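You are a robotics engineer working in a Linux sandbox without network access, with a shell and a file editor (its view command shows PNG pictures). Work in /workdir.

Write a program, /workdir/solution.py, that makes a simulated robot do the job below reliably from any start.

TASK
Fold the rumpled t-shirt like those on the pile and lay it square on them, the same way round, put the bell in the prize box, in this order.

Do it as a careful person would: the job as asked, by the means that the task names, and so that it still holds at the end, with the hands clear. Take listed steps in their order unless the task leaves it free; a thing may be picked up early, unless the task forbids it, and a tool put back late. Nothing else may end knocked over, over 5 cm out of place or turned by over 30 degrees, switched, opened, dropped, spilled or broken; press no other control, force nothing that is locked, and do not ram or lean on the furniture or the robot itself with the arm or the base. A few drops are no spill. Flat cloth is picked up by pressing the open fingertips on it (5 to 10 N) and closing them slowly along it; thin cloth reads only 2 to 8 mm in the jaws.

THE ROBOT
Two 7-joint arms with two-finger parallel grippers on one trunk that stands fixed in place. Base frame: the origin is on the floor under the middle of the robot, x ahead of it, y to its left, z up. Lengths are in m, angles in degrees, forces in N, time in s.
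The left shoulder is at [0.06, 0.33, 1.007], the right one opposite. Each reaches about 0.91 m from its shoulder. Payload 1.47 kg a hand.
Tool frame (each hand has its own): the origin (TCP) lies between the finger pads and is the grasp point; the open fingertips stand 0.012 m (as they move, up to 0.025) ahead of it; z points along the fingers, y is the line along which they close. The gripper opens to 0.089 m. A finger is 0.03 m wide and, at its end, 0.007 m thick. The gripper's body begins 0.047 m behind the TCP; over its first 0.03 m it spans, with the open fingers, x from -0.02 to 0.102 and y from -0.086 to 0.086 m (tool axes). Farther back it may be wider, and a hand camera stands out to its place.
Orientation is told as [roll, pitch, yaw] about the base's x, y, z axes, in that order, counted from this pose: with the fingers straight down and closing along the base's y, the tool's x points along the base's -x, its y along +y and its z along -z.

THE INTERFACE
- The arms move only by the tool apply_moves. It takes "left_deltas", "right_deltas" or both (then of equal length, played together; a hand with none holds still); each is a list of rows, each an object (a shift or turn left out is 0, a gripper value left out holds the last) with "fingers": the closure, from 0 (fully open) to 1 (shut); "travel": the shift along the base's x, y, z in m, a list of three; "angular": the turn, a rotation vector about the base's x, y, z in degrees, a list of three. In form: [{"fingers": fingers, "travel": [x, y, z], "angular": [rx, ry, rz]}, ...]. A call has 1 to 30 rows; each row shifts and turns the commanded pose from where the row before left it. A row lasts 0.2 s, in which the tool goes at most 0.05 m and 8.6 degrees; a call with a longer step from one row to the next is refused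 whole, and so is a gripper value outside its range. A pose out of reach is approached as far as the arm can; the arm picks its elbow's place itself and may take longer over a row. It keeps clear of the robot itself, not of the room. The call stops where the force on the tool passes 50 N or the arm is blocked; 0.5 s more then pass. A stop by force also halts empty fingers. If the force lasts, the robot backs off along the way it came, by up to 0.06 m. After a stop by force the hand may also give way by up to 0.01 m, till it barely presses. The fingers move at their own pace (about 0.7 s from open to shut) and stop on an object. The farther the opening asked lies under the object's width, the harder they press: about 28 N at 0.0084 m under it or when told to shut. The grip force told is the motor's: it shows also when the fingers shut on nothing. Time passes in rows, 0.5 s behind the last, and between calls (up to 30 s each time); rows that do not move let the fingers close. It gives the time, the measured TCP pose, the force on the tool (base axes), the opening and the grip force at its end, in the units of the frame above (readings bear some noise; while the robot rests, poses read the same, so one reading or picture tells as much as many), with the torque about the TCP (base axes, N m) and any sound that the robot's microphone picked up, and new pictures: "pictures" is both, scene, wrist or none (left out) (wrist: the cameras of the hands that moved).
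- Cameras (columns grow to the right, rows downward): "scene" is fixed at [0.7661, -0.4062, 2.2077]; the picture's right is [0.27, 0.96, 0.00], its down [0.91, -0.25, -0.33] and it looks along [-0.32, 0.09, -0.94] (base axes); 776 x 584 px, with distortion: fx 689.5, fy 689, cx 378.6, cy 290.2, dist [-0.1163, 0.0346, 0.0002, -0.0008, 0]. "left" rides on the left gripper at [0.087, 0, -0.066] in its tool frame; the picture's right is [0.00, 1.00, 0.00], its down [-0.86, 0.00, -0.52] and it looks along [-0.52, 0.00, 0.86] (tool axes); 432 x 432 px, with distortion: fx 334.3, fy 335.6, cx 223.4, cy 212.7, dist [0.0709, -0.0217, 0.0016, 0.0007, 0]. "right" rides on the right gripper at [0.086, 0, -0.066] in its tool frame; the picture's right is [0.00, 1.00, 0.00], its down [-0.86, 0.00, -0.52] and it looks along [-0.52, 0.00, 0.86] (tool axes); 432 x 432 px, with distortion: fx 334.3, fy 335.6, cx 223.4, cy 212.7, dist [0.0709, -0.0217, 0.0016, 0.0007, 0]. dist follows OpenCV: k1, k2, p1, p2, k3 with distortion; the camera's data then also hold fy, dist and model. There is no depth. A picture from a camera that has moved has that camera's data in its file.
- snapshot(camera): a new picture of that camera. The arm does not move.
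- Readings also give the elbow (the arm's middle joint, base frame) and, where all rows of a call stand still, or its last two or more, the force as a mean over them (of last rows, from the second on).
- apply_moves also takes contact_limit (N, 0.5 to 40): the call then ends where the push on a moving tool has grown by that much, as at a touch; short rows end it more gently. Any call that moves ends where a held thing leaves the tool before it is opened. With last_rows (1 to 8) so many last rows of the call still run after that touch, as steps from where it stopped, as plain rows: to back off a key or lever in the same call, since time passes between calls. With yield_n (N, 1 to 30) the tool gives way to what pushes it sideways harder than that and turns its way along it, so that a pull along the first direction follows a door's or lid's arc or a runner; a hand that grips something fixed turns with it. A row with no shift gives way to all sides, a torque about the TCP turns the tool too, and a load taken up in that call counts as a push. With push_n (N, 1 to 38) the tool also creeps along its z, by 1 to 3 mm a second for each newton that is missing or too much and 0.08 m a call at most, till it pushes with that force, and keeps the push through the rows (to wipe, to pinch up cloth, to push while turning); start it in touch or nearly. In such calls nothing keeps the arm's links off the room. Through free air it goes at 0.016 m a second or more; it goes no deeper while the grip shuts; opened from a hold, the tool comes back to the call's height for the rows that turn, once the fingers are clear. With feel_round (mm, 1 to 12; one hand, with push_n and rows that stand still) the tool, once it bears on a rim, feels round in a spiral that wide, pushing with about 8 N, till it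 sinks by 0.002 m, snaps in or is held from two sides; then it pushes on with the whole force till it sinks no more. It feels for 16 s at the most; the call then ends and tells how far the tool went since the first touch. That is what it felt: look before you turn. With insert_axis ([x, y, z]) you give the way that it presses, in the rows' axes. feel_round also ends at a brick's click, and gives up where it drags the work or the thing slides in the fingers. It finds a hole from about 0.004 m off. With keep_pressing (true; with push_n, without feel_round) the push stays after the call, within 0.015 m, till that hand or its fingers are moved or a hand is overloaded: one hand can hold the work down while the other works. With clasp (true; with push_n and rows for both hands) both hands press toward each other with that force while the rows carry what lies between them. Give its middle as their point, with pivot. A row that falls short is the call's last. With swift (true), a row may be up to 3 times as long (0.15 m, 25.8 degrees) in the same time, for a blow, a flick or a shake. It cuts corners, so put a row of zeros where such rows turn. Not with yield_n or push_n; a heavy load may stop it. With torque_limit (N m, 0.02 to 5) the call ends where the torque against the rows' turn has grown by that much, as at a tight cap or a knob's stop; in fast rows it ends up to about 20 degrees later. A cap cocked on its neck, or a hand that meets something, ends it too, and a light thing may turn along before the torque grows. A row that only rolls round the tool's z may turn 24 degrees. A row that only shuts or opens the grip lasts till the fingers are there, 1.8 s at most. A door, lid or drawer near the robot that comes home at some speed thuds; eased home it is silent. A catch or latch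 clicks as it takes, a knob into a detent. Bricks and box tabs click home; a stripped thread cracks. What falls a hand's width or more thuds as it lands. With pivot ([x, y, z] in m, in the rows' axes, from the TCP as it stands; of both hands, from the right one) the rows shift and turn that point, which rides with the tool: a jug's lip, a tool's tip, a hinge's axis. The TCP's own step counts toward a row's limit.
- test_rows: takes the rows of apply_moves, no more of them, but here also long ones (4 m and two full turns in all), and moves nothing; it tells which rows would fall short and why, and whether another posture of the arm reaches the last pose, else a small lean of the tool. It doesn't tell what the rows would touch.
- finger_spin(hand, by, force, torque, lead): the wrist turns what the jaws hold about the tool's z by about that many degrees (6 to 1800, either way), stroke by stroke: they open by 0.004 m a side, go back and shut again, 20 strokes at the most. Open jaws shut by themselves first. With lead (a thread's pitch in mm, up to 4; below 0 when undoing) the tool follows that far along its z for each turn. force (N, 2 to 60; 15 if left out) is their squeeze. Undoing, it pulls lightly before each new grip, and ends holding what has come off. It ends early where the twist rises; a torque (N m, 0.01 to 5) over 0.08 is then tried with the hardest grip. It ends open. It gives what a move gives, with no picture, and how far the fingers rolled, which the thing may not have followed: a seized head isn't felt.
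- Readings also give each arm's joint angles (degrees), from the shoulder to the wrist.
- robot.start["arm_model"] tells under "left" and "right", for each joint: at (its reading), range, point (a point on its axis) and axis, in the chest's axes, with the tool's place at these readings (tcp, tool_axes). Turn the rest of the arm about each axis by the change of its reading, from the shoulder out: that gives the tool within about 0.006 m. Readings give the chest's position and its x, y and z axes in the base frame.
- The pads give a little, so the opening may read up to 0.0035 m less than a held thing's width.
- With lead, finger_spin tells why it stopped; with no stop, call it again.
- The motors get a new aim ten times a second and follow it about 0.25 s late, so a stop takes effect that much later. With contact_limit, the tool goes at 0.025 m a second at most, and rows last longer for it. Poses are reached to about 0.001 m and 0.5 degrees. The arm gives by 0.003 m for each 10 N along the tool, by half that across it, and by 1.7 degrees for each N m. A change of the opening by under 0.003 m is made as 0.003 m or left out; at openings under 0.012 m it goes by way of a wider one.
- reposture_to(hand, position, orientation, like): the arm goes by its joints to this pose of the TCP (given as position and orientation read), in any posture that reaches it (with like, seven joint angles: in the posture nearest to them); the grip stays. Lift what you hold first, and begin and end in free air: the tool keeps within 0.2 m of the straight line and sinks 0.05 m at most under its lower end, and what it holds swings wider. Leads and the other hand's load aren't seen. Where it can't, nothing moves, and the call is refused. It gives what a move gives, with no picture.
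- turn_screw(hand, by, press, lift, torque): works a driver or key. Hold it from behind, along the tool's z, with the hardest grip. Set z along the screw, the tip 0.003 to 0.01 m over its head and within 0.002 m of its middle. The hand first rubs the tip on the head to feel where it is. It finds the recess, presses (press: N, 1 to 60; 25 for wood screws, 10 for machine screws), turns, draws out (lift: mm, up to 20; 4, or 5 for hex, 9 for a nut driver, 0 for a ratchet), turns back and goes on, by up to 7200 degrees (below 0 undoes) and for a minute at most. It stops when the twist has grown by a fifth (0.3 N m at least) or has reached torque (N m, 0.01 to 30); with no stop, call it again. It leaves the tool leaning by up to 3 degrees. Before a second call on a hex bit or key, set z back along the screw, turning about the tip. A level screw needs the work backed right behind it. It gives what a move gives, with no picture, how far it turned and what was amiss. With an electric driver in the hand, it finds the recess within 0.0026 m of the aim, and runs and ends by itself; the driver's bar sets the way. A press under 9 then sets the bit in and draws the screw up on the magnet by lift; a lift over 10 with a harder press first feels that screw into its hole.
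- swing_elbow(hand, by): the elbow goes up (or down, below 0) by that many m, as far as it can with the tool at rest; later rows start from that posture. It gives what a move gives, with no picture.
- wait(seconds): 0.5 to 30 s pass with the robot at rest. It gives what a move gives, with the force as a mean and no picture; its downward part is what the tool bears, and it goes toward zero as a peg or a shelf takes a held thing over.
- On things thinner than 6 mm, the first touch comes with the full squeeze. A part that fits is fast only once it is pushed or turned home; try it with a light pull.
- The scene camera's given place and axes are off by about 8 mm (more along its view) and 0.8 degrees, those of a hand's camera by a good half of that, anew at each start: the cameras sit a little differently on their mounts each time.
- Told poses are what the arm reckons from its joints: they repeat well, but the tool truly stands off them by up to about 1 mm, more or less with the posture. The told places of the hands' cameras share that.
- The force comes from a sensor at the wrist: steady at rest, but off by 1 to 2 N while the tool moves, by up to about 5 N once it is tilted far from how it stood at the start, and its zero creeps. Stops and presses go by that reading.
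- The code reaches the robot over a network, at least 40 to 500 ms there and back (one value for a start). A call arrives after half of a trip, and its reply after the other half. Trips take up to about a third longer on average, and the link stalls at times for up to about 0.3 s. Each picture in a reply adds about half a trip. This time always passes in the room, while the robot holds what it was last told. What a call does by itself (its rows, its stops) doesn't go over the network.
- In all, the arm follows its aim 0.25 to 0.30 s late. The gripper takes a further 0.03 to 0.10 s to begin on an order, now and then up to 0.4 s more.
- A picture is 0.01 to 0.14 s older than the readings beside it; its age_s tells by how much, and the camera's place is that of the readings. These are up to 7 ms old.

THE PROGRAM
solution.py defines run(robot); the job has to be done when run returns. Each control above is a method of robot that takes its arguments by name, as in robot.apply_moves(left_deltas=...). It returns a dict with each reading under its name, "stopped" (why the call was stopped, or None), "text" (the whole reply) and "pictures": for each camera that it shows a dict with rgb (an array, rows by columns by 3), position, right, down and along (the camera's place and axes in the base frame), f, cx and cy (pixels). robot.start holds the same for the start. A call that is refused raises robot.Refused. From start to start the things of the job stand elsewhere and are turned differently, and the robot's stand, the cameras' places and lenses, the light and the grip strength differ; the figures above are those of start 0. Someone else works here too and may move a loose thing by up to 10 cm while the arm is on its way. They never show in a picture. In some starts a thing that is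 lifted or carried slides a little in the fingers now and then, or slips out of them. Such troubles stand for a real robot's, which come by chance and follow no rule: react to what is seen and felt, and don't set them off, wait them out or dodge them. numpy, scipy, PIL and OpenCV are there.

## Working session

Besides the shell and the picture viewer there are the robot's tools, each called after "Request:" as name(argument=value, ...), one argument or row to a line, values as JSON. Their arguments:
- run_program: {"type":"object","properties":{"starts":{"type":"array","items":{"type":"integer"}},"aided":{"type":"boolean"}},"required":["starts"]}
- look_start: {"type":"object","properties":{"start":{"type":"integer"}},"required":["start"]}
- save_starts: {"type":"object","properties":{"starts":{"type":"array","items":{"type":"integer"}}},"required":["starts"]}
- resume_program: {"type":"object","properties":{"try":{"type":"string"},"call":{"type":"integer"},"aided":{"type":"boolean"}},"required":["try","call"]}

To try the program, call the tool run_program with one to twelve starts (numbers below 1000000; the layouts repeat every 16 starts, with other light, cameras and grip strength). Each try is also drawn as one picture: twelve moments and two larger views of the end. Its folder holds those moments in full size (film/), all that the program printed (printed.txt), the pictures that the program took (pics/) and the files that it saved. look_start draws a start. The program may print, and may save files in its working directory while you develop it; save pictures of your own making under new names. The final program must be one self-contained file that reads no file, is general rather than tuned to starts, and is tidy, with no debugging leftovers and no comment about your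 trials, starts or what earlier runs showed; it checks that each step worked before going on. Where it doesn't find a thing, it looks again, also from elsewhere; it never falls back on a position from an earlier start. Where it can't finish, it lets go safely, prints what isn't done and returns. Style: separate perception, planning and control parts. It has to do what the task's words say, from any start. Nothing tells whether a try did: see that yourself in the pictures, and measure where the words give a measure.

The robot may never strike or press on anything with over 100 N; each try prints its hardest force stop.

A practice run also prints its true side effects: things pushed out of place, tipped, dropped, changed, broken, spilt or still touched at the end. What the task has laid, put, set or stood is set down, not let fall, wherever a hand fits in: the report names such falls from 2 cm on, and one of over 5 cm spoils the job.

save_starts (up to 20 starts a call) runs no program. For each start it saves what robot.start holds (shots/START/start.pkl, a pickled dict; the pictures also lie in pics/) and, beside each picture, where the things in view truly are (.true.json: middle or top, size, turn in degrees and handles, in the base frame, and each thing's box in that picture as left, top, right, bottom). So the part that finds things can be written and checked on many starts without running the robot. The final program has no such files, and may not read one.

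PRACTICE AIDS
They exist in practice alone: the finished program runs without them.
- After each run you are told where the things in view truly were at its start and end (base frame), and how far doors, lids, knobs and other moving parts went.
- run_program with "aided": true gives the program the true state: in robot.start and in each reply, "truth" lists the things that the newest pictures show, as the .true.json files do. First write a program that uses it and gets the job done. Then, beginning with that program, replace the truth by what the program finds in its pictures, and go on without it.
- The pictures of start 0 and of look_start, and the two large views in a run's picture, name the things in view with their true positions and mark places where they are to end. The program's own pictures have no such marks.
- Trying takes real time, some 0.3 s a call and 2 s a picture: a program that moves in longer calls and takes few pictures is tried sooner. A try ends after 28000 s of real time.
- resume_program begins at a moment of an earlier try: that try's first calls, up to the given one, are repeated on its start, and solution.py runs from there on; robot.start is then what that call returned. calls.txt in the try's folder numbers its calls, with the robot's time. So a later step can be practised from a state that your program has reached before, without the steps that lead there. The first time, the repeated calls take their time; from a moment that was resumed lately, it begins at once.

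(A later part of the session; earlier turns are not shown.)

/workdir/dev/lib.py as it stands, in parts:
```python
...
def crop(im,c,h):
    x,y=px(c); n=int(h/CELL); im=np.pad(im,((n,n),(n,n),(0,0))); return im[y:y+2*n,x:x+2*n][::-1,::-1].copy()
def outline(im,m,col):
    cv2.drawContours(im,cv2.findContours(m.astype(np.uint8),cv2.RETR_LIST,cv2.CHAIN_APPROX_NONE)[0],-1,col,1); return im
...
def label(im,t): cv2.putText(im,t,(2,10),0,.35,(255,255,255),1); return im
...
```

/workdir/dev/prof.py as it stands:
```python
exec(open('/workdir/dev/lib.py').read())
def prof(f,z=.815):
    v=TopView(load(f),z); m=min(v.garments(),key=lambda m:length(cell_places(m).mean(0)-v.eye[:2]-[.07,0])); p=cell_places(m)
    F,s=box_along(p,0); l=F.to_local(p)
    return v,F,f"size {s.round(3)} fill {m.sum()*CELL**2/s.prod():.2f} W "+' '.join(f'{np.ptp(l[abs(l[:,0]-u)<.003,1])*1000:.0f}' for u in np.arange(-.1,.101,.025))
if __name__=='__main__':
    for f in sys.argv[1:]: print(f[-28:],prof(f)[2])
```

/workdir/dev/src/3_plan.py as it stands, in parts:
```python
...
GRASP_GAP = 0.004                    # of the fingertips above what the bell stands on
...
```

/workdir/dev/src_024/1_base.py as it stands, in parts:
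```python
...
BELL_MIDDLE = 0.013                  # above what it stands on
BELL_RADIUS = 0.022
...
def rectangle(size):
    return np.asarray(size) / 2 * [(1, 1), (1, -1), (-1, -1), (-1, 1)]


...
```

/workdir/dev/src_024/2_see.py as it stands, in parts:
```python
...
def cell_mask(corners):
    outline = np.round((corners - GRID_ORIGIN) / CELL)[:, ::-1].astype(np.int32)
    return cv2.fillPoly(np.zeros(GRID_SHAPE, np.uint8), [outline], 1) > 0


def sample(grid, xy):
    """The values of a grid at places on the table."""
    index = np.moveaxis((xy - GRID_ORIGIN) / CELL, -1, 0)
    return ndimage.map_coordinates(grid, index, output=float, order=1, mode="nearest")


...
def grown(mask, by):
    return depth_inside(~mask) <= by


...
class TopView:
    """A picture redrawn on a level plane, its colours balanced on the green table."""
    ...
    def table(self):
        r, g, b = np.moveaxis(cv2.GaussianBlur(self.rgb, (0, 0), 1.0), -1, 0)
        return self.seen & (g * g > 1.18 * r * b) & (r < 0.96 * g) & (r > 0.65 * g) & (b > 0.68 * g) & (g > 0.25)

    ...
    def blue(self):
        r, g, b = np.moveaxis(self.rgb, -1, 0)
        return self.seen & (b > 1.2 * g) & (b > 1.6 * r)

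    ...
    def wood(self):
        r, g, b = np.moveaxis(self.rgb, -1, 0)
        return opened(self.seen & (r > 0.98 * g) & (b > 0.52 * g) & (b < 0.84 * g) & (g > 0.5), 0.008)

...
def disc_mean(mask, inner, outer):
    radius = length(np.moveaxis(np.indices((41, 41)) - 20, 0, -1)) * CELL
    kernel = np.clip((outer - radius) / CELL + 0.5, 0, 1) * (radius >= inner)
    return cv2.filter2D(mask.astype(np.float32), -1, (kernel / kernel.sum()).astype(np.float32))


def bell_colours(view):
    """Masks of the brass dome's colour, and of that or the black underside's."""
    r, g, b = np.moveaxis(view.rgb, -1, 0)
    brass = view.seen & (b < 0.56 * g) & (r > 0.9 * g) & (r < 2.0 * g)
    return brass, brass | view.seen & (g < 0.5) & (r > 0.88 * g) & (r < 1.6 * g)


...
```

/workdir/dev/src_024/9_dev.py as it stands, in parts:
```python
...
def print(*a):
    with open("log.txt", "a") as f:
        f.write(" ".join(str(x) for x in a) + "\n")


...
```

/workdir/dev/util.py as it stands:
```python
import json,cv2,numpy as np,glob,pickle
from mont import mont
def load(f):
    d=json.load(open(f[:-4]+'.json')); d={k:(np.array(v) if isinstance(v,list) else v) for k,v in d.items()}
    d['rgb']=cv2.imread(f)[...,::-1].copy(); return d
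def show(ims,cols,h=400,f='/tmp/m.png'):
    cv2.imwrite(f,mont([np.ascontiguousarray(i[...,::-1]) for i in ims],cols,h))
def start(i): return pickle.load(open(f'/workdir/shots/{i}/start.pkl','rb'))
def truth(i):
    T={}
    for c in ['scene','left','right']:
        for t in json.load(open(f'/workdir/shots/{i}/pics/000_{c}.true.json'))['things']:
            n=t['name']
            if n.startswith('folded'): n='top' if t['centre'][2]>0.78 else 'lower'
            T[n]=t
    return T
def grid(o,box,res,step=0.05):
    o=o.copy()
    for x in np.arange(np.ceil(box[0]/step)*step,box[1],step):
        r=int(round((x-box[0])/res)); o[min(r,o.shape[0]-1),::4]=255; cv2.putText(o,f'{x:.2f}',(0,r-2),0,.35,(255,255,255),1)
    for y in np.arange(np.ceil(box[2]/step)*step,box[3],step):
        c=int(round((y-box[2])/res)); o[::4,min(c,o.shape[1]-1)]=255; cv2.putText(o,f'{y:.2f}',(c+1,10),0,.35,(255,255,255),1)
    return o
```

```bash
cd /workdir/dev; python3 rv.py 025 120 1 64 66 70 79 | cut -c1-1200; python3 rv.py 025 120 6 64 66 70 >/dev/null; ls ../runs | tail -13; grep -n -A200 "box_bell" ../runs/025_start79/log.txt | cut -c1-200 | head -60
```

```text
64 (L0) boe:.31 bte:.72 bts:.72 bth:.74 fs:.92 ss:.94 s:.93 <beyond [[0.005, 0.013], [0.006, 0.01]] ink 1347 [-0.006 -0.002]> <beyond [[0.005, 0.013], [0.006, 0.01]] ink 1345 [-0.006 -0.001]> boe:.33 bte:.61 bts:.75 bth:.79 boe:.92 bte:.63 boe:.71 bte:.68 bts:.76 bth:.74 boe:.92 bte:.74 boe:.75 bte:.37 bth:.83 <Not done: the t-shirt does not lie folded on the pile.> <END real 6484> sim 1180
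66 (L2) boe:.32 bte:.71 bts:.73 bth:.73 fs:.93 ss:.92 boe:.93 bte:.67 boe:.76 bte:.69 bth:.73 boe:.93 bte:.66 boe:.73 bte:.41 boe:.66 <Not done: the t-shirt does not lie folded on the pile.> <END real 3853> sim 682
70 (L6) boe:.31 bte:.66 bts:.76 bth:.74 fs:.92 ss:.94 s:.94 <beyond [[0.002, 0.01], [0.009, 0.004]] ink 679 [0.004 0.003]> <beyond [[0.002, 0.01], [0.007, 0.004]] ink 698 [0.004 0.004]> boe:.46 bte:.52 boe:.71 bte:.63 boe:.68 bte:.64 boe:.78 bte:.54 bth:.69 boe:.92 bte:.55 bts:.69 bth:.74 fs:.93 ss:.94 <Not done: the t-shirt does not lie folded on the pile.> <END real 6123> sim 1048
79 (L15) boe:.32 bte:.67 bts:.77 bth:.75 fs:.92 ss:.92 s:.93 <beyond [[0.005, 0.022], [0.01, 0.008]] ink 1214 [-0.001 -0.003]> <beyond [[0.005, 0.021], [0.01, 0.008]] ink 1219 [-0.002 -0.001]> boe:.53 bte:.64 boe:.7 bte:.67 bts:.78 bth:.76 boe:.92 bte:.68 bts:.74 bth:.79 fs:.92 ss:.90 s:.93 <beyond [[0.004, 0.013], [0.009, 0.004]] ink 951 [ 0.006 -0.012]> <the bell is no longer under the hand.> <Not done: the bell is not in the prize box.> <END real 6100> sim 1116
024_start63
025_start64
025_start65
025_start66
025_start68
025_start70
025_start71
025_start73
025_start74
025_start75
025_start77
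025_start78
025_start79
407:  [317] box_bell>look_down>travel>move t=905 rt=3 | r [0.405,-0.335,0.992] [-1,0,0] w=88.8 F=[0.6,-0.2,-0.9] q=[-29,-29,23,133,11,73,-11] 
408-  [318] snapshot right
409-      TRUTH {'corners': [[0.482, -0.347, 0.811], [0.713, -0.341, 0.803], [0.693, -0.138, 0.809], [0.498, -0.156, 0.813]], 'top_z': 0.836, 'own_corners': [[0.72, -0.237, 0.809], [0.702, -0.315, 0.8
410:  [319] box_bell>look>travel>move t=908 rt=3 | r [0.452,-0.334,1.217] [0,31,0] w=88.8 F=[0.6,-0.9,-1.2] q=[-28,-39,15,116,17,72,-14] 
411-  [320] snapshot right
412-      TRUTH {'corners': [[0.482, -0.347, 0.811], [0.713, -0.341, 0.803], [0.693, -0.138, 0.809], [0.498, -0.156, 0.813]], 'top_z': 0.836, 'own_corners': [[0.72, -0.237, 0.809], [0.702, -0.315, 0.8
413-  [321] park>withdraw>travel>move t=912 rt=3 | r [0.23,-0.691,1.078] [-65,0,0] w=88.8 F=[0.6,-0.2,-0.9] q=[-57,-15,-6,110,-2,85,2] 
414-  [322] snapshot scene
415-      TRUTH {'corners': [[0.482, -0.347, 0.811], [0.713, -0.341, 0.803], [0.693, -0.138, 0.809], [0.498, -0.156, 0.813]], 'top_z': 0.836, 'own_corners': [[0.72, -0.237, 0.809], [0.702, -0.315, 0.8
416-  [323] approach_bell>look_down>travel>move t=916 rt=4 | r [0.372,-0.08,0.909] [39,0,0] w=88.8 F=[0.8,-0.5,-1.2] q=[-8,-16,45,134,13,57,-10] 
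417-  [324] snapshot right
418-      TRUTH {'corners': [[0.482, -0.347, 0.811], [0.713, -0.341, 0.803], [0.693, -0.138, 0.809], [0.498, -0.156, 0.813]], 'top_z': 0.836, 'own_corners': [[0.72, -0.237, 0.809], [0.702, -0.315, 0.8
419-   bell [0.393, -0.056, 0.744, 39.424, 0.0, 0.0]
420-  [325] approach_bell>look_down>travel>move t=919 rt=3 | r [0.391,-0.057,0.911] [39,0,0] w=88.8 F=[0.5,-0.2,-1.0] q=[-10,-8,48,128,7,57,-6] 
421-  [326] snapshot right
422-      TRUTH {'corners': [[0.482, -0.347, 0.811], [0.713, -0.341, 0.803], [0.693, -0.138, 0.809], [0.498, -0.156, 0.813]], 'top_z': 0.836, 'own_corners': [[0.72, -0.237, 0.809], [0.702, -0.315, 0.8
423-   bell [0.391, -0.057, 0.744, 39.559, 0.0, 0.0]
424-  [327] approach_bell>hover>travel>move t=921 rt=2 | r [0.39,-0.057,0.91] [39,0,0] w=88.8 F=[0.9,-0.3,-1.0] q=[-10,-8,48,128,7,58,-6] 
425:  [328] box_bell>approach_bell>hover>move t=924 rt=2 | r [0.393,-0.057,0.788] [40,0,0] w=88.8 F=[0.6,-0.3,-1.0] q=[-7,11,46,136,-13,37,9] 
426-  [329] snapshot right
427-      TRUTH {'corners': [[0.482, -0.347, 0.811], [0.713, -0.341, 0.803], [0.693, -0.138, 0.809], [0.498, -0.156, 0.813]], 'top_z': 0.836, 'own_corners': [[0.72, -0.237, 0.809], [0.702, -0.315, 0.8
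428-   below None [ 0.391      -0.05657143]
429-Trying again: the bell is no longer under the hand.
430-  [330] keep_at>let_go>set_opening t=926 rt=2 | l [0.229,0.693,1.077] [65,0,0] w=60.0 F=[0.0,0.1,0.6] q=[-60,-15,-4,110,-1,84,1] | r [0.393,-0.057,0.788] [40,0,0] w=60.0 F=[0.5,-0.2,-1.0] q=[-7,11
431-  [331] park>withdraw>travel>move t=928 rt=3 | r [0.227,-0.693,1.078] [-65,0,0] w=60.0 F=[0.5,-1.0,-1.4] q=[-58,-15,-6,111,-1,84,1] 
432-  [332] snapshot scene
433-      TRUTH {'corners': [[0.482, -0.347, 0.811], [0.713, -0.341, 0.803], [0.693, -0.138, 0.809], [0.498, -0.156, 0.813]], 'top_z': 0.836, 'own_corners': [[0.72, -0.237, 0.809], [0.702, -0.315, 0.8
434:  [333] box_bell>look_down>travel>move t=931 rt=3 | r [0.408,-0.333,0.991] [0,0,0] w=88.8 F=[0.0,0.0,-1.3] q=[-29,-28,24,133,11,73,-11] 
435-  [334] snapshot right
436-      TRUTH {'corners': [[0.482, -0.347, 0.811], [0.713, -0.341, 0.803], [0.693, -0.138, 0.809], [0.498, -0.156, 0.813]], 'top_z': 0.836, 'own_corners': [[0.72, -0.237, 0.809], [0.702, -0.315, 0.8
437:  [335] box_bell>look>travel>move t=935 rt=3 | r [0.452,-0.334,1.217] [0,31,1] w=88.8 F=[0.5,-0.5,-1.2] q=[-28,-39,15,116,17,72,-14] 
438-  [336] snapshot right
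439-      TRUTH {'corners': [[0.482, -0.347, 0.811], [0.713, -0.341, 0.803], [0.693, -0.138, 0.809], [0.498, -0.156, 0.813]], 'top_z': 0.836, 'own_corners': [[0.72, -0.237, 0.809], [0.702, -0.315, 0.8
440-  [337] park>withdraw>travel>move t=938 rt=3 | r [0.231,-0.691,1.078] [-65,0,0] w=88.8 F=[0.5,-0.2,-1.0] q=[-57,-15,-6,110,-2,85,2] 
441-  [338] snapshot scene
442-      TRUTH {'corners': [[0.482, -0.347, 0.811], [0.713, -0.341, 0.803], [0.693, -0.138, 0.809], [0.498, -0.156, 0.813]], 'top_z': 0.836, 'own_corners': [[0.72, -0.237, 0.809], [0.702, -0.315, 0.8
443-  [339] approach_bell>look_down>travel>move t=943 rt=5 | r [0.371,-0.082,0.91] [39,0,0] w=88.8 F=[0.4,-0.2,-1.1] q=[-9,-17,45,135,14,58,-11] 
444-  [340] snapshot right
445-      TRUTH {'corners': [[0.482, -0.347, 0.811], [0.713, -0.341, 0.803], [0.693, -0.138, 0.809], [0.498, -0.156, 0.813]], 'top_z': 0.836, 'own_corners': [[0.72, -0.237, 0.809], [0.702, -0.315, 0.8
446-   bell [0.393, -0.055, 0.744, 39.475, 0.0, 0.0]
447-  [341] approach_bell>look_down>travel>move t=946 rt=3 | r [0.393,-0.054,0.91] [39,0,0] w=88.8 F=[0.5,-0.5,-1.0] q=[-11,-7,49,128,7,57,-5] 
448-  [342] snapshot right
449-      TRUTH {'corners': [[0.482, -0.347, 0.811], [0.713, -0.341, 0.803], [0.693, -0.138, 0.809], [0.498, -0.156, 0.813]], 'top_z': 0.836, 'own_corners': [[0.72, -0.237, 0.809], [0.702, -0.315, 0.8
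450-   bell [0.391, -0.057, 0.744, 39.558, 0.0, 0.0]
451-  [343] approach_bell>hover>travel>move t=948 rt=2 | r [0.39,-0.058,0.91] [39,0,0] w=88.8 F=[0.2,-0.2,-0.8] q=[-10,-9,49,129,8,57,-6] 
452:  [344] box_bell>approach_bell>hover>move t=950 rt=2 | r [0.391,-0.056,0.79] [39,0,0] w=88.8 F=[0.7,-0.2,-1.2] q=[-8,11,48,136,-13,37,10] 
453-  [345] snapshot right
454-      TRUTH {'corners': [[0.482, -0.347, 0.811], [0.713, -0.341, 0.803], [0.693, -0.138, 0.809], [0.498, -0.156, 0.813]], 'top_z': 0.836, 'own_corners': [[0.72, -0.237, 0.809], [0.702, -0.315, 0.8
455-   below None [ 0.39076923 -0.05676923]
456-Trying again: the bell is no longer under the hand.
457-  [346] keep_at>let_go>set_opening t=952 rt=2 | l [0.229,0.692,1.077] [65,0,0] w=60.0 F=[0.4,0.1,0.7] q=[-60,-15,-4,111,-1,84,1] | r [0.391,-0.056,0.789] [39,0,0] w=60.0 F=[0.4,-0.3,-1.0] q=[-8,11
458-  [347] park>withdraw>travel>move t=956 rt=3 | r [0.232,-0.692,1.076] [-65,0,0] w=60.0 F=[0.3,-0.2,-0.7] q=[-62,-15,-2,111,-1,84,1] 
459-  [348] snapshot scene
460-      TRUTH {'corners': [[0.482, -0.347, 0.811], [0.713, -0.341, 0.803], [0.693, -0.138, 0.809], [0.498, -0.156, 0.813]], 'top_z': 0.836, 'own_corners': [[0.72, -0.237, 0.809], [0.702, -0.315, 0.8
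461:  [349] box_bell>look_down>travel>move t=959 rt=4 | r [0.405,-0.336,0.993] [-1,0,0] w=88.8 F=[0.5,-0.3,-0.9] q=[-30,-29,24,133,12,74,-11] 
462-  [350] snapshot right
463-      TRUTH {'corners': [[0.482, -0.347, 0.811], [0.713, -0.341, 0.803], [0.693, -0.138, 0.809], [0.498, -0.156, 0.813]], 'top_z': 0.836, 'own_corners': [[0.72, -0.237, 0.809], [0.702, -0.315, 0.8
464:  [351] box_bell>look>travel>move t=963 rt=3 | r [0.452,-0.333,1.217] [-1,31,0] w=88.8 F=[0.4,-0.6,-0.8] q=[-29,-40,16,116,18,72,-14] 
465-  [352] snapshot right
466-      TRUTH {'corners': [[0.482, -0.347, 0.811], [0.713, -0.341, 0.803], [0.693, -0.138, 0.809], [0.498, -0.156, 0.813]], 'top_z': 0.836, 'own_corners': [[0.72, -0.237, 0.809], [0.702, -0.315, 0.8
```

View /tmp/m.png

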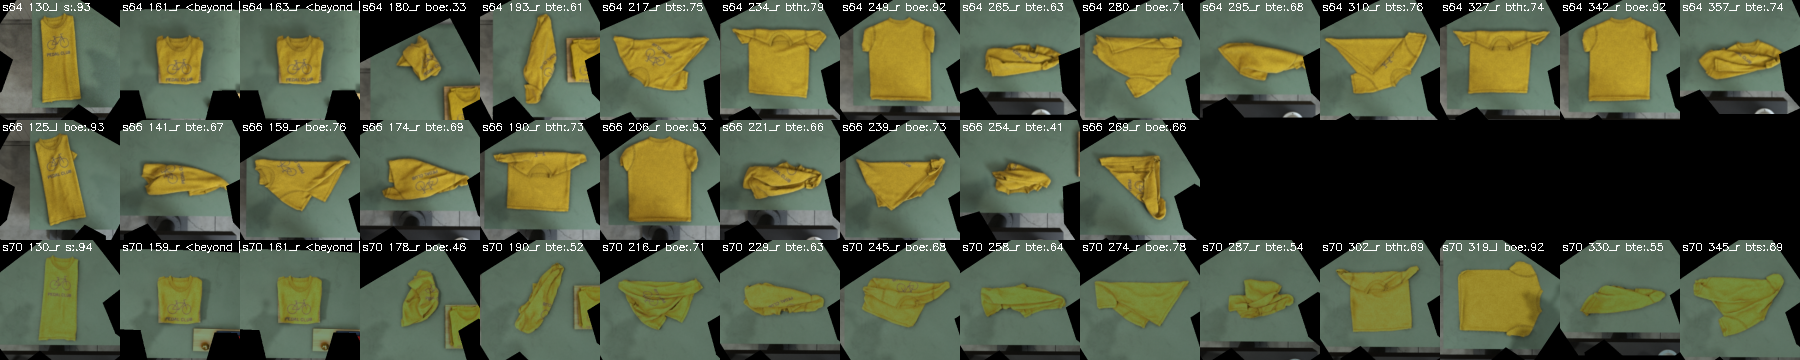

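```bash
cd /workdir/dev; cat pv.py q.py pk.py mont.py; python3 q.py 024; python3 pk.py 024;  ls ../runs/025_start79/pics | tail -30 | head -12
```

```text
# pv.py RUN: strip and packet pictures
exec(open('/workdir/dev/prof.py').read().split('if __name')[0])
ims=[]
for d in sorted(glob.glob(f'/workdir/runs/{sys.argv[1]}_*'),key=lambda d:int(d.split('start')[1])):
    P=[f for f in sorted(glob.glob(d+'/pics/*.png'),key=lambda f:int(os.path.basename(f).split('_')[0])) if '/000_' not in f]; k=-1; n=d.split('start')[1]
    for l in open(d+'/log.txt'):
        if '] snapshot' in l: k+=1
        if l.startswith('STEP stack'): st=(P[k],l)
        if l.startswith('VERDICT'):
            v,F,t=prof(P[k]); print(n,t)
            def cut(v,F,a,b,w):
                uv=np.stack(np.meshgrid(np.arange(b,a,-.001),np.arange(w,-w,-.001),indexing='ij'),-1)
                px_=pixel_of(v.picture,at_height(F.to_world(uv),v.z)-v.eye); return cv2.remap(v.picture['rgb'],px_,None,cv2.INTER_CUBIC)
            sv,S=shirt_of(*st)
            ims.append(label(np.hstack([cv2.resize(cut(sv,S.frame,-.03,.51,.135),(150,300),interpolation=cv2.INTER_AREA),cut(v,F,-.15,.15,.15)[:300]]),n))
show(ims,4,300)
# q.py RUN..: packet quality per VERDICT picture
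exec(open('/workdir/dev/lib.py').read())
def quality(f,z=.815):
    v=TopView(load(f),z); m=min(v.garments(),key=lambda m:length(cell_places(m).mean(0)-v.eye[:2]-[.07,0])); p=cell_places(m)
    F,s=box_along(p,0); l=F.to_local(p); ink=F.to_local(ink_places(v,m))
    W=[np.ptp(l[abs(l[:,0]-u)<.003,1])*1000 for u in (-.09,-.045,0,.045,.075)]
    pk=[l[(l[:,1]*sd>.02)&(l[:,1]*sd<.085)] for sd in (1,-1)]; pk=[q[q[:,0]>q[:,0].max()-.003,1].mean() for q in pk]
    b=ink[(ink[:,0]>-.075)&(ink[:,0]<.03)]
    return f"size {s[0]*1000:.0f}x{s[1]*1000:.0f} fill {m.sum()*CELL**2/s.prod():.2f} W "+' '.join(f'{w:.0f}' for w in W)+f" collar w{(pk[0]-pk[1])*1000:.0f} o{np.mean(pk)*1000:+.0f} bike w{np.ptp(np.percentile(b[:,1],[1,99]))*1000:.0f} o{np.mean(np.percentile(b[:,1],[1,99]))*1000:+.0f}"
if __name__=='__main__':
  for run in sys.argv[1:]:
    out=[]
    for d in sorted(glob.glob(f'/workdir/runs/{run}_*'),key=lambda d:int(d.split('start')[1])):
        P=[f for f in sorted(glob.glob(d+'/pics/*.png'),key=lambda f:int(os.path.basename(f).split('_')[0])) if '/000_' not in f]; k=-1; n=d.split('start')[1]; var=''
        for l in open(d+'/log.txt'):
            if '] snapshot' in l: k+=1
            if 'TRUTH' in l: t=eval(l[l.index('{'):])
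            if l.startswith(' VAR'): var=l[5:].strip()
            if l.startswith('STEP stack'): th=re.search(r'\] (\S+)',l)[1]
            if l.startswith('VERDICT'): out.append(f"{var} {n} th{th:>3} {quality(P[k])} top {globals().get('t',{}).get('top_z')}")
    print('\n'.join(sorted(out)))
# pk.py RUN: strip and packet as the truth has them
exec(open('/workdir/dev/lib.py').read())
TOP={}
for i in range(16):
    for j in (i,i+16):
        try: TOP[i]=truth(j)['top']; break
        except Exception: pass
def desc(t,F=None):
    c=np.array(t['corners'])[:,:2]; o=np.array(t['own_corners'])[:,:2]; n=np.array(t['neck'])[:2]
    F=F or Frame(c.mean(0),bearing(n-c.mean(0)))
    f=lambda p:' '.join(f'{a*1000:.0f},{b*1000:.0f}' for a,b in F.to_local(p))
    l=F.to_local(c); c=c[np.lexsort((l[:,1],l[:,0]>0))]
    return f"cor {f(c)} | hem {f(o[:2])} | slv {f(o[2:])} | neck {f(n[None])} top {t['top_z']}"
if __name__=='__main__':
  for d in sorted(glob.glob(f'/workdir/runs/{sys.argv[1]}_*'),key=lambda d:int(d.split('start')[1])):
    n=int(d.split('start')[1]); t=None; P=None
    for l in open(d+'/log.txt'):
        if 'TRUTH' in l: t=eval(l[l.index('{'):])
        if l.startswith('   pile'): a=re.search(r'\[ *(\S+) *, *(\S+) *\]\), angle=(\S+?)\)',l); P=Frame(np.array([float(a[1]),float(a[2])]),float(a[3]))
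        if l.startswith('STEP stack'): print(n,'strip ',desc(t))
        if l.startswith('VERDICT'): print(n,'packet',desc(t,P))
import sys,cv2,numpy as np,glob
def mont(ims,cols,h=400):
    ims=[cv2.resize(i,(int(i.shape[1]*h/i.shape[0]),h),interpolation=cv2.INTER_AREA) for i in ims]
    rows=[np.hstack(ims[k:k+cols]) for k in range(0,len(ims),cols)]
    W=max(r.shape[1] for r in rows)
    return np.vstack([np.pad(r,((0,0),(0,W-r.shape[1]),(0,0))) for r in rows])
if __name__=='__main__':
    cols=int(sys.argv[1]);h=int(sys.argv[2])
    ims=[]
    for f in sys.argv[3:]:
        im=cv2.imread(f); im=cv2.resize(im,(int(im.shape[1]*h/im.shape[0]),h),interpolation=cv2.INTER_AREA)
        p=f.split('/'); lab=([x for x in p if 'start' in x] or [''])[0].replace('start','s')+' '+p[-1][:-4]
        cv2.putText(im,lab,(3,12),0,0.4,(255,255,255),1); ims.append(im)
    cv2.imwrite('/tmp/m.png',mont(ims,cols,h))
 48 th  2 size 247x219 fill 0.87 W 190 196 204 210 216 collar w101 o-0 bike w116 o+4 top 0.837
 49 th-79 size 243x232 fill 0.88 W 194 204 220 228 230 collar w118 o+4 bike w120 o-0 top 0.836
 50 th 11 size 250x222 fill 0.87 W 189 195 205 217 221 collar w107 o-2 bike w118 o-0 top 0.839
 52 th-70 size 255x215 fill 0.90 W 195 197 205 211 213 collar w111 o-2 bike w119 o-2 top 0.834
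 54 th 19 size 247x221 fill 0.86 W 186 195 211 219 220 collar w105 o-5 bike w116 o+5 top 0.837
 55 th-68 size 244x208 fill 0.89 W 186 192 196 202 208 collar w105 o+2 bike w117 o+2 top 0.839
 57 th -1 size 250x202 fill 0.89 W 187 191 195 199 201 collar w114 o-6 bike w116 o+3 top 0.843
 58 th-68 size 243x223 fill 0.90 W 194 205 214 220 221 collar w113 o-13 bike w121 o-7 top 0.836
 59 th  1 size 247x201 fill 0.91 W 181 189 197 199 199 collar w89 o-9 bike w109 o+1 top 0.841
 61 th-80 size 242x221 fill 0.88 W 184 194 204 216 220 collar w130 o-6 bike w118 o-1 top 0.835
 62 th-69 size 255x222 fill 0.87 W 197 199 209 219 219 collar w102 o-12 bike w116 o-3 top 0.837
 63 th-72 size 253x218 fill 0.88 W 192 200 208 216 216 collar w113 o-9 bike w120 o+5 top 0.831
48 strip  cor -230,-99 -230,106 231,-97 229,90 | hem -232,45 -223,-43 | slv 141,-28 111,33 | neck 242,0 top 0.77
48 packet cor -115,-94 -111,94 113,-97 115,102 | hem 118,50 117,-70 | slv 36,-1 -10,38 | neck 109,-10 top 0.837
49 strip  cor -232,-92 -231,103 234,-100 230,89 | hem -234,51 -219,-54 | slv 151,-31 111,-57 | neck 242,0 top 0.765
49 packet cor -110,-95 -115,94 110,-98 108,110 | hem 121,70 111,-61 | slv 55,-11 28,-25 | neck 110,1 top 0.836
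50 strip  cor -232,-99 -235,104 238,-94 229,89 | hem -238,40 -228,-40 | slv 133,-36 121,14 | neck 239,0 top 0.772
50 packet cor -111,-94 -119,84 112,-100 104,119 | hem 115,88 109,-70 | slv 57,21 22,35 | neck 119,7 top 0.839
52 strip  cor -229,-102 -235,106 232,-93 232,89 | hem -236,45 -223,-40 | slv 124,21 121,69 | neck 238,0 top 0.767
52 packet cor -114,-100 -109,97 112,-91 110,104 | hem 119,63 89,-42 | slv 36,-10 52,26 | neck 116,3 top 0.834
54 strip  cor -229,-108 -239,88 240,-78 228,99 | hem -235,40 -222,-47 | slv 136,-9 133,35 | neck 240,-0 top 0.771
54 packet cor -111,-95 -114,88 106,-112 105,106 | hem 112,68 111,-54 | slv 58,11 39,24 | neck 117,-6 top 0.837
55 strip  cor -233,-96 -235,99 238,-92 230,89 | hem -239,46 -228,-28 | slv 136,-51 131,-10 | neck 238,0 top 0.767
55 packet cor -109,-95 -109,92 103,-110 111,103 | hem 114,60 118,-53 | slv 47,7 33,33 | neck 109,-1 top 0.839
57 strip  cor -233,-93 -229,114 226,-97 237,76 | hem -235,48 -226,-30 | slv 133,19 129,77 | neck 236,-0 top 0.765
57 packet cor -111,-91 -111,95 106,-100 112,99 | hem 121,46 91,-24 | slv 53,-17 52,16 | neck 110,-1 top 0.843
58 strip  cor -235,-102 -232,101 235,-90 232,92 | hem -232,38 -232,-49 | slv 134,2 119,-63 | neck 241,-0 top 0.766
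58 packet cor -112,-94 -117,94 115,-92 107,117 | hem 116,88 117,-61 | slv 42,18 41,-17 | neck 111,-9 top 0.836
59 strip  cor -235,-101 -235,107 234,-93 236,87 | hem -236,47 -219,-51 | slv 133,61 128,-1 | neck 243,0 top 0.771
59 packet cor -116,-89 -113,88 108,-98 108,108 | hem 118,57 109,-61 | slv 36,27 23,-28 | neck 117,-3 top 0.841
61 strip  cor -232,-101 -232,99 233,-90 231,93 | hem -233,31 -224,-56 | slv 125,14 136,65 | neck 239,0 top 0.767
61 packet cor -116,-96 -113,91 118,-102 108,95 | hem 113,31 121,-78 | slv 30,-10 35,2 | neck 110,-4 top 0.835
62 strip  cor -232,-108 -236,93 244,-81 224,97 | hem -235,41 -229,-37 | slv 131,-39 119,13 | neck 241,-0 top 0.769
62 packet cor -108,-93 -113,97 106,-104 102,117 | hem 110,88 112,-43 | slv 53,12 22,5 | neck 115,-6 top 0.837
63 strip  cor -234,-102 -235,109 233,-90 235,84 | hem -235,49 -230,-44 | slv 132,65 126,-12 | neck 238,0 top 0.766
63 packet cor -118,-88 -104,98 101,-111 115,104 | hem 122,64 113,-54 | slv 51,21 50,-37 | neck 115,-10 top 0.831
462_scene.json
462_scene.png
464_right.json
464_right.png
466_right.json
466_right.png
468_scene.json
468_scene.png
470_right.json
470_right.png
472_right.json
472_right.png
```

```bash
cd /workdir/dev; python3 pv.py 025 | tail -3
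```

```text
79 size [0.243 0.239] fill 0.87 W 198 200 204 211 220 227 233 237 224
79 size [0.246 0.236] fill 0.87 W 200 200 204 212 220 228 230 236 218
79 size [0.242 0.22 ] fill 0.88 W 186 194 202 210 214 216 220 220 204
```

View /tmp/m.png

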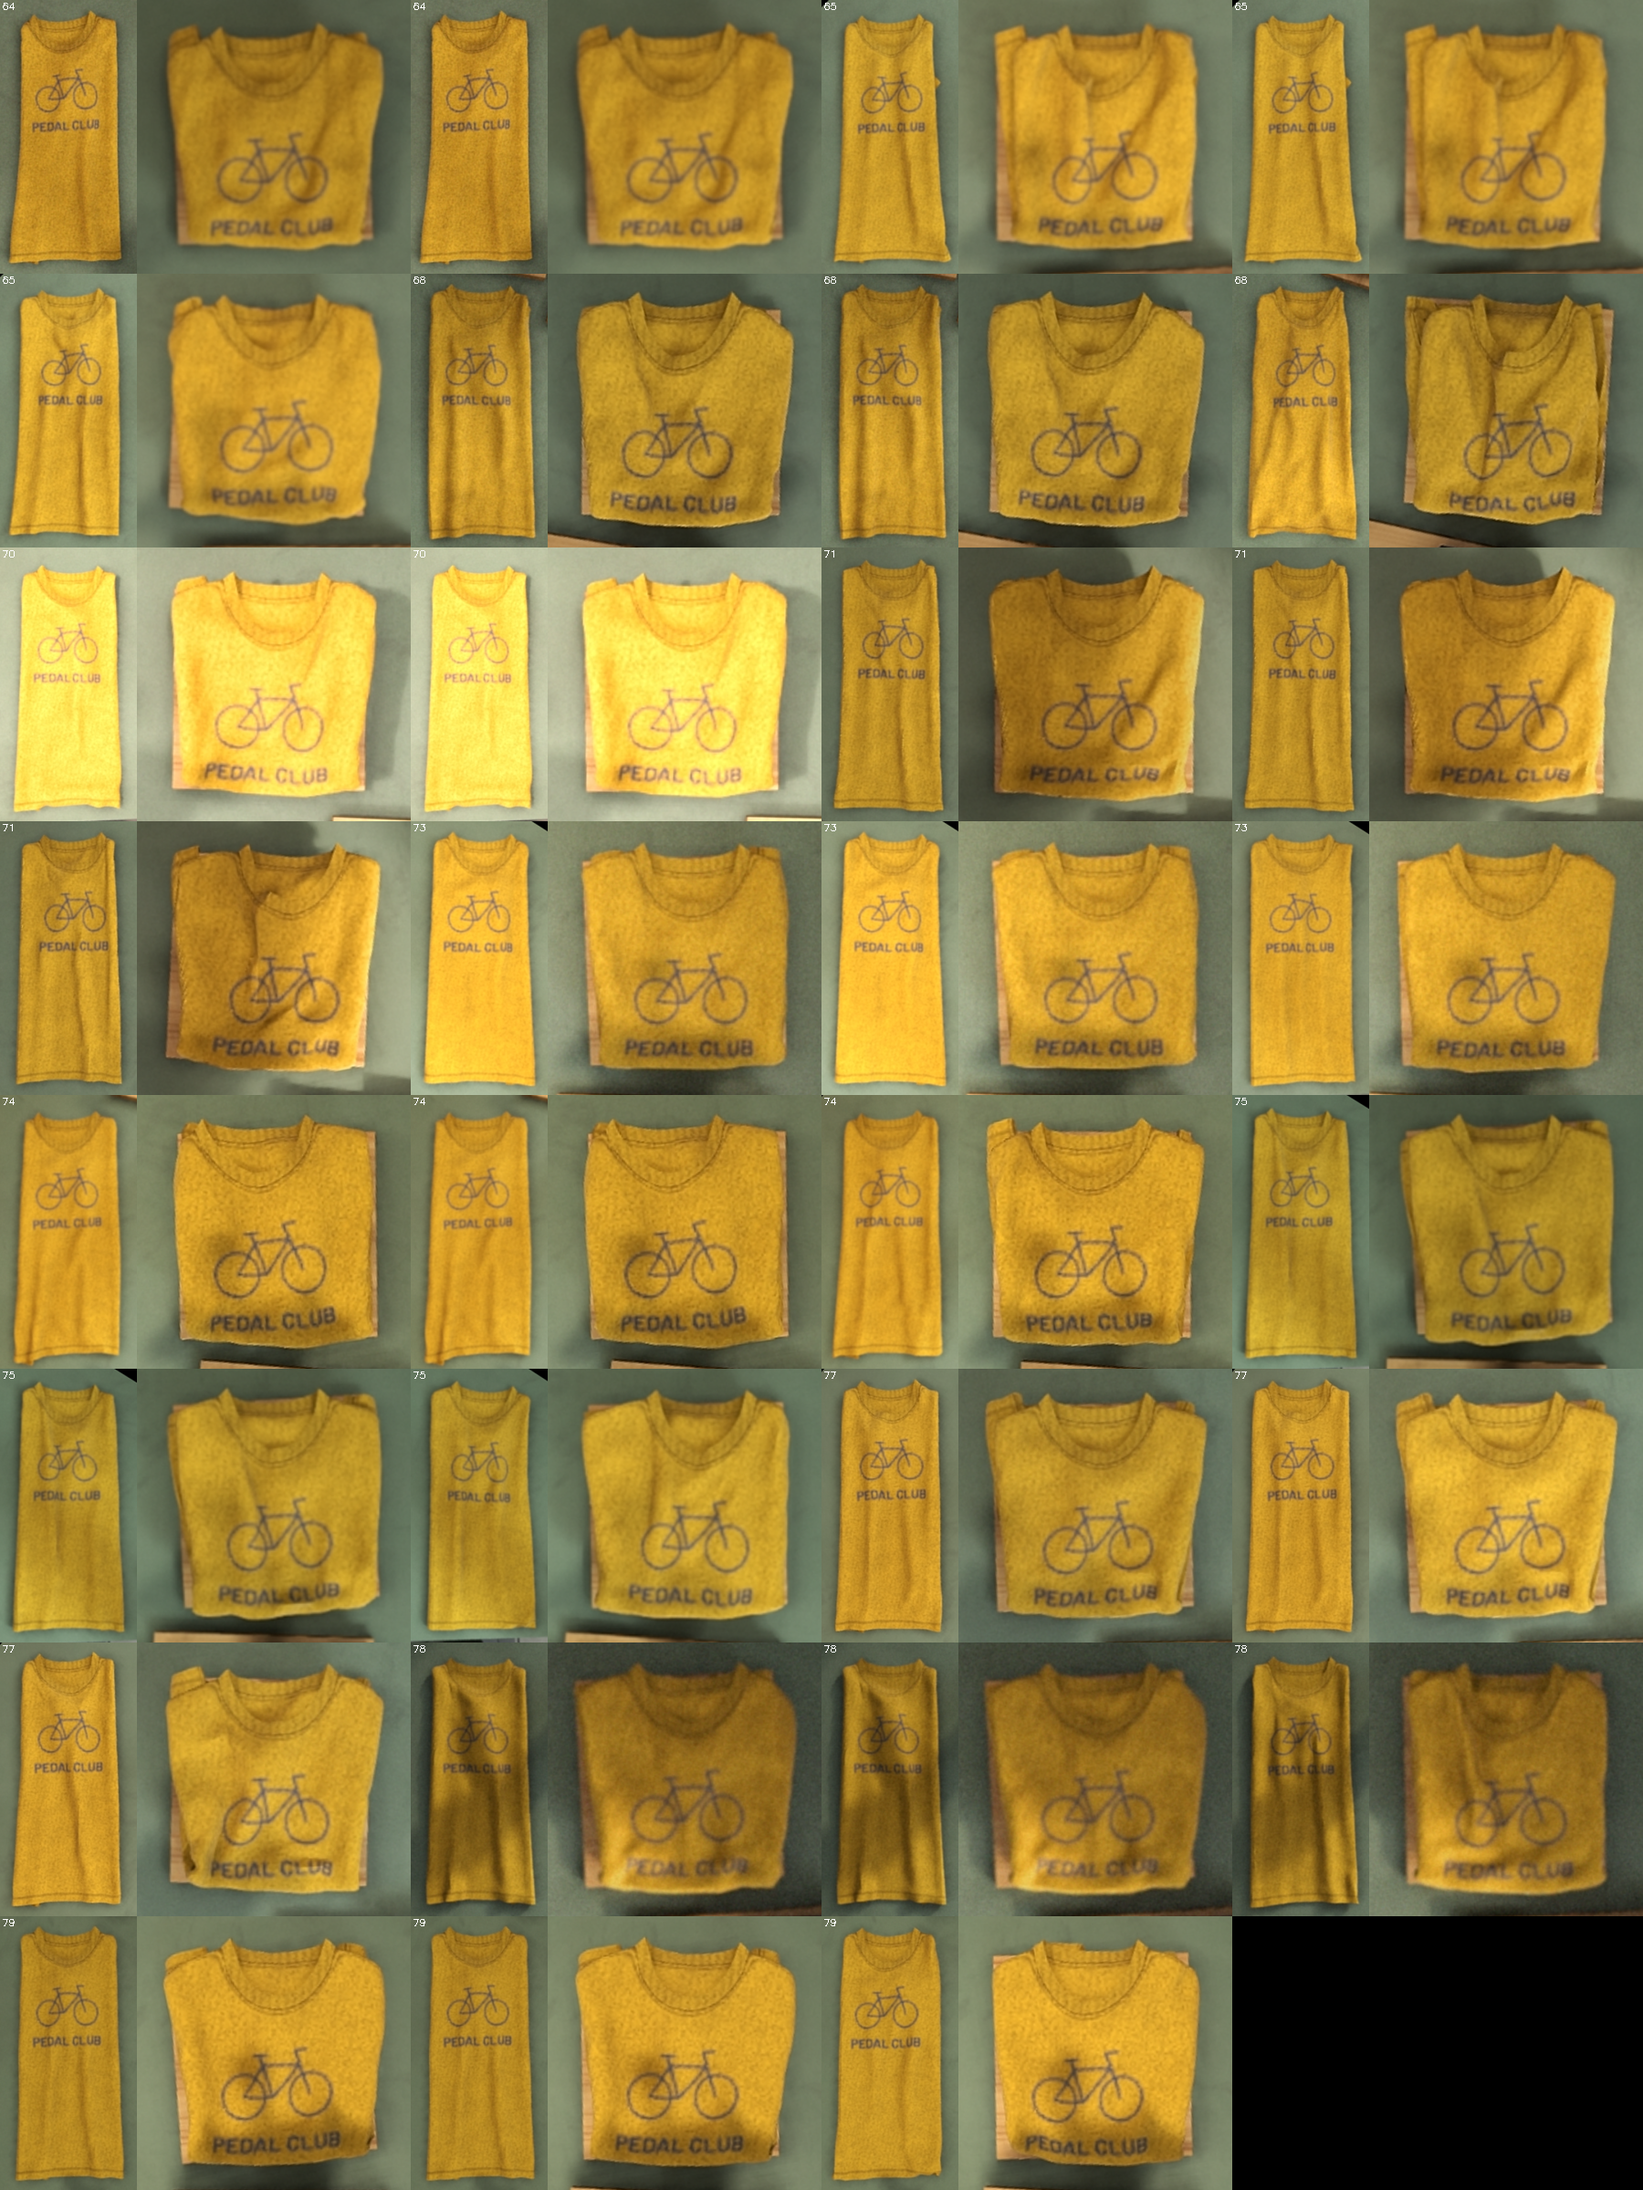

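```bash
cd /workdir/dev; cat belldata.py; cat > /tmp/b.py <<'E'
exec(open('/workdir/dev/lib.py').read())
def hover_pics(run):
    for d in sorted(glob.glob(f'/workdir/runs/{run}_*'),key=lambda d:int(d.split('start')[1])):
        P=[f for f in sorted(glob.glob(d+'/pics/*.png'),key=lambda f:int(os.path.basename(f).split('_')[0])) if '/000_' not in f]; k=-1; n=d.split('start')[1]
        for l in open(d+'/log.txt'):
            if '] snapshot' in l: k+=1
            if l.startswith('   bell'): g=eval(l[8:])
            if l.startswith('   below'): yield n,P[k-1],P[k],g,l.strip()
if __name__=='__main__':
    ims=[]; seen=[]
    for run in ('024','025'):
        for n,f0,f,g,l in hover_pics(run):
            if seen.count(n)>1: continue
            seen.append(n); print(n,l)
            if int(n)%16 in (0,15) or 'None' in l:
                ims+= [label(load(f0)['rgb'].copy(),n),label(load(f)['rgb'].copy(),n+l)]
    show(ims,8,220)
E
python3 /tmp/b.py
```

```text
# bell-stage pictures of a run: (start, file, kind)
def bell_pics(run):
    for d in sorted(glob.glob(f'/workdir/runs/{run}_*')):
        P=[f for f in sorted(glob.glob(d+'/pics/*.png'),key=lambda f:int(os.path.basename(f).split('_')[0])) if '/000_' not in f]; k=-1; last=''
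        for l in open(d+'/log.txt'):
            if '] snapshot' in l:
                k+=1
                if 'scene' not in l and ('bell' in last): yield int(d.split('start')[1]),P[k],'aim' if 'aim_at' in last else 'box' if 'look_down' in last else 'wide'
            elif l.startswith('  ['): last=l
48 below [ 0.291875 -0.510625] [ 0.3   -0.514]
49 below [ 0.3824 -0.21  ] [ 0.384  -0.2096]
50 below [ 0.298 -0.479] [ 0.3   -0.481]
52 below [0.2825     0.03883333] [0.28436364 0.04163636]
54 below [ 0.305 -0.485] [ 0.303 -0.484]
55 below [ 0.457      -0.26142857] [ 0.456 -0.261]
57 below [ 0.27909091 -0.20872727] [ 0.271 -0.199]
57 below [ 0.278 -0.208] [ 0.271 -0.199]
58 below [ 0.37883333 -0.1955    ] [ 0.37981818 -0.19527273]
59 below [ 0.31476923 -0.19523077] [ 0.312 -0.194]
61 below [ 0.32723077 -0.31276923] [ 0.32942857 -0.311     ]
62 below [ 0.3204 -0.23  ] [ 0.326 -0.23 ]
63 below [ 0.39090909 -0.05427273] [ 0.389 -0.052]
64 below [ 0.29955556 -0.511     ] [ 0.29927273 -0.51018182]
65 below [ 0.386 -0.216] [ 0.386  -0.2156]
66 below [ 0.2984 -0.478 ] [ 0.3   -0.483]
68 below [0.289 0.035] [0.288  0.0364]
70 below [ 0.29728571 -0.47528571] [ 0.29836364 -0.47836364]
71 below [ 0.45533333 -0.25786667] [ 0.457 -0.257]
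73 below [ 0.2796 -0.2   ] [ 0.27963636 -0.20036364]
74 below [ 0.37738462 -0.19984615] [ 0.381 -0.199]
75 below [ 0.316  -0.1944] [ 0.3144 -0.194 ]
77 below [ 0.322 -0.311] [ 0.32763636 -0.30963636]
78 below [ 0.32527273 -0.22818182] [ 0.32933333 -0.2285    ]
79 below None [ 0.391      -0.05657143]
79 below None [ 0.39076923 -0.05676923]
```

View /tmp/m.png

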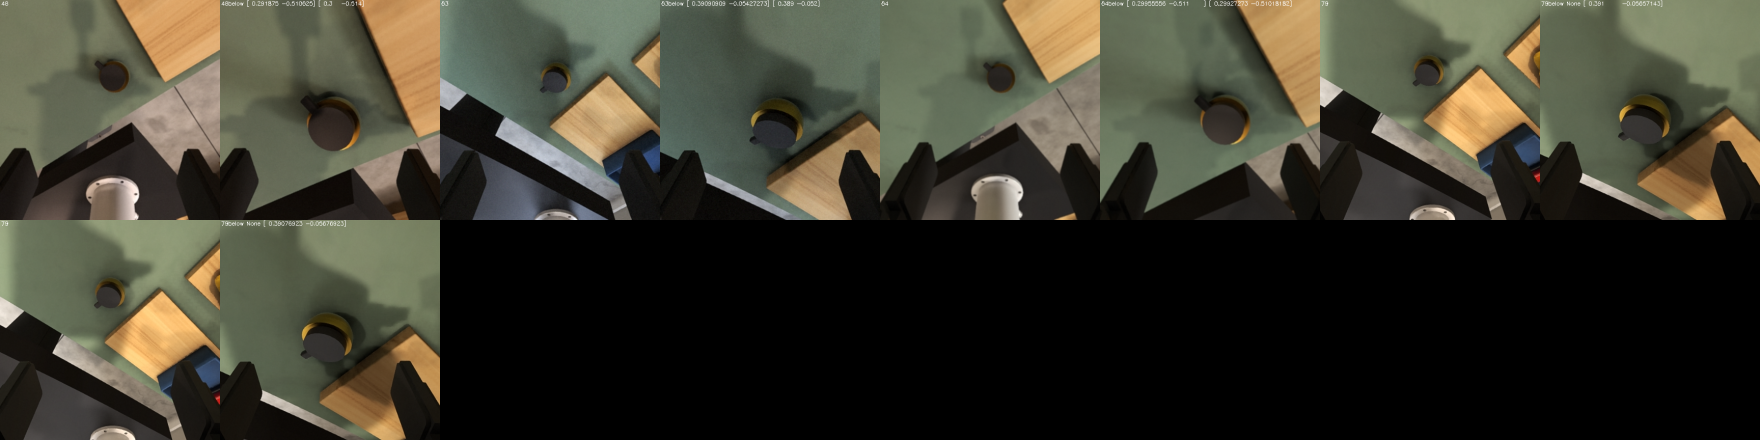

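```bash
cd /workdir/dev; cp /tmp/b.py hov.py; cat > /tmp/b2.py <<'E'
__name__='x'
exec(open('/workdir/dev/hov.py').read())
ims=[]; seen=[]
for run in ('024','025'):
    for n,f0,f,g,l in hover_pics(run):
        if n in seen: continue
        seen.append(n); out=n
        for ff in (f0,f):
            v=TopView(load(ff),g[2]-GRASP_GAP+BELL_MIDDLE); c=np.array(g[:2]); m=grown(cell_mask(c+rectangle((.004,.004))),.008)
            ground=v.table()|v.wood()|v.blue()
            sc=[(disc_mean(k,0,BELL_RADIUS)-disc_mean(k|~v.seen,.026,.034))[m].max() for k in bell_colours(v)]
            out+=f" | {np.median(v.rgb[m],0).round(2)} sc {sc[0]:.2f} {sc[1]:.2f} ng {disc_mean(~ground,0,BELL_RADIUS)[m].max():.2f} {sample(disc_mean(~ground,0,BELL_RADIUS),c[None])[0]:.2f}"
        im=img(v); outline(im,ground,(0,255,0)); outline(im,bell_colours(v)[1],(255,0,0)); ims.append(label(cv2.resize(crop(im,c,.06),(180,180),interpolation=0),n))
        print(out)
show(ims,8,180)
E
python3 /tmp/b2.py
```

```text
48 | [0.31 0.3  0.29] sc 0.16 0.94 ng 0.99 0.99 | [0.39 0.37 0.34] sc 0.14 0.79 ng 1.00 0.95
49 | [0.97 0.73 0.23] sc 0.90 0.84 ng 0.99 0.98 | [0.88 0.63 0.19] sc 0.87 0.80 ng 1.00 0.98
50 | [0.77 0.58 0.23] sc 0.86 0.85 ng 0.98 0.76 | [0.73 0.56 0.2 ] sc 0.90 0.86 ng 0.99 0.89
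52 | [1.18 0.93 0.31] sc 0.92 0.91 ng 1.00 0.93 | [0.96 0.73 0.23] sc 0.84 0.77 ng 1.00 0.97
54 | [0.7  0.52 0.16] sc 0.88 0.86 ng 0.99 0.76 | [0.63 0.47 0.14] sc 0.90 0.88 ng 1.00 0.80
55 | [0.72 0.52 0.14] sc 0.89 0.65 ng 0.98 0.88 | [0.68 0.48 0.11] sc 0.83 0.66 ng 1.00 0.92
57 | [0.6  0.5  0.18] sc 0.88 0.92 ng 0.98 0.78 | [0.58 0.45 0.15] sc 0.93 0.90 ng 0.99 0.97
58 | [0.78 0.58 0.16] sc 0.89 0.84 ng 0.97 0.85 | [0.85 0.63 0.18] sc 0.85 0.78 ng 0.98 0.89
59 | [0.9  0.64 0.17] sc 0.89 0.87 ng 0.99 0.85 | [0.82 0.59 0.15] sc 0.88 0.87 ng 0.99 0.89
61 | [0.95 0.81 0.29] sc 0.82 0.82 ng 0.99 0.97 | [0.7  0.5  0.14] sc 0.88 0.87 ng 1.00 0.99
62 | [0.82 0.66 0.32] sc 0.72 0.60 ng 1.00 0.96 | [0.69 0.54 0.18] sc 0.89 0.79 ng 1.00 0.98
63 | [0.45 0.48 0.5 ] sc 0.30 0.65 ng 1.00 0.94 | [0.19 0.19 0.14] sc 0.38 0.65 ng 1.00 0.93
64 | [0.31 0.31 0.3 ] sc 0.12 0.93 ng 0.98 0.73 | [0.43 0.42 0.4 ] sc 0.14 0.82 ng 0.99 0.81
65 | [0.84 0.6  0.16] sc 0.86 0.79 ng 0.98 0.77 | [0.79 0.57 0.14] sc 0.85 0.77 ng 0.99 0.81
66 | [0.74 0.53 0.15] sc 0.88 0.83 ng 1.00 0.90 | [0.84 0.55 0.13] sc 0.86 0.64 ng 1.00 0.84
68 | [0.9  0.67 0.19] sc 0.90 0.89 ng 0.98 0.90 | [0.8  0.59 0.17] sc 0.82 0.76 ng 0.99 0.97
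70 | [0.89 0.77 0.32] sc 0.88 0.82 ng 0.96 0.91 | [0.61 0.46 0.16] sc 0.85 0.77 ng 0.98 0.97
71 | [0.79 0.56 0.15] sc 0.93 0.83 ng 1.00 0.98 | [0.64 0.47 0.11] sc 0.83 0.72 ng 1.00 0.98
73 | [0.62 0.47 0.1 ] sc 0.91 0.90 ng 0.99 0.78 | [0.64 0.47 0.11] sc 0.86 0.76 ng 0.99 0.85
74 | [0.68 0.49 0.12] sc 0.88 0.82 ng 0.98 0.88 | [0.77 0.55 0.11] sc 0.82 0.75 ng 0.99 0.89
75 | [1.01 0.74 0.2 ] sc 0.88 0.88 ng 0.99 0.82 | [0.9  0.67 0.19] sc 0.89 0.88 ng 0.99 0.84
77 | [1.01 0.8  0.32] sc 0.88 0.84 ng 1.00 0.98 | [0.7  0.52 0.16] sc 0.90 0.88 ng 1.00 0.99
78 | [0.78 0.62 0.26] sc 0.71 0.69 ng 0.99 0.98 | [0.71 0.54 0.18] sc 0.90 0.86 ng 0.99 0.98
79 | [0.43 0.44 0.46] sc 0.30 0.93 ng 0.99 0.84 | [0.24 0.22 0.16] sc 0.37 0.55 ng 1.00 0.91
```

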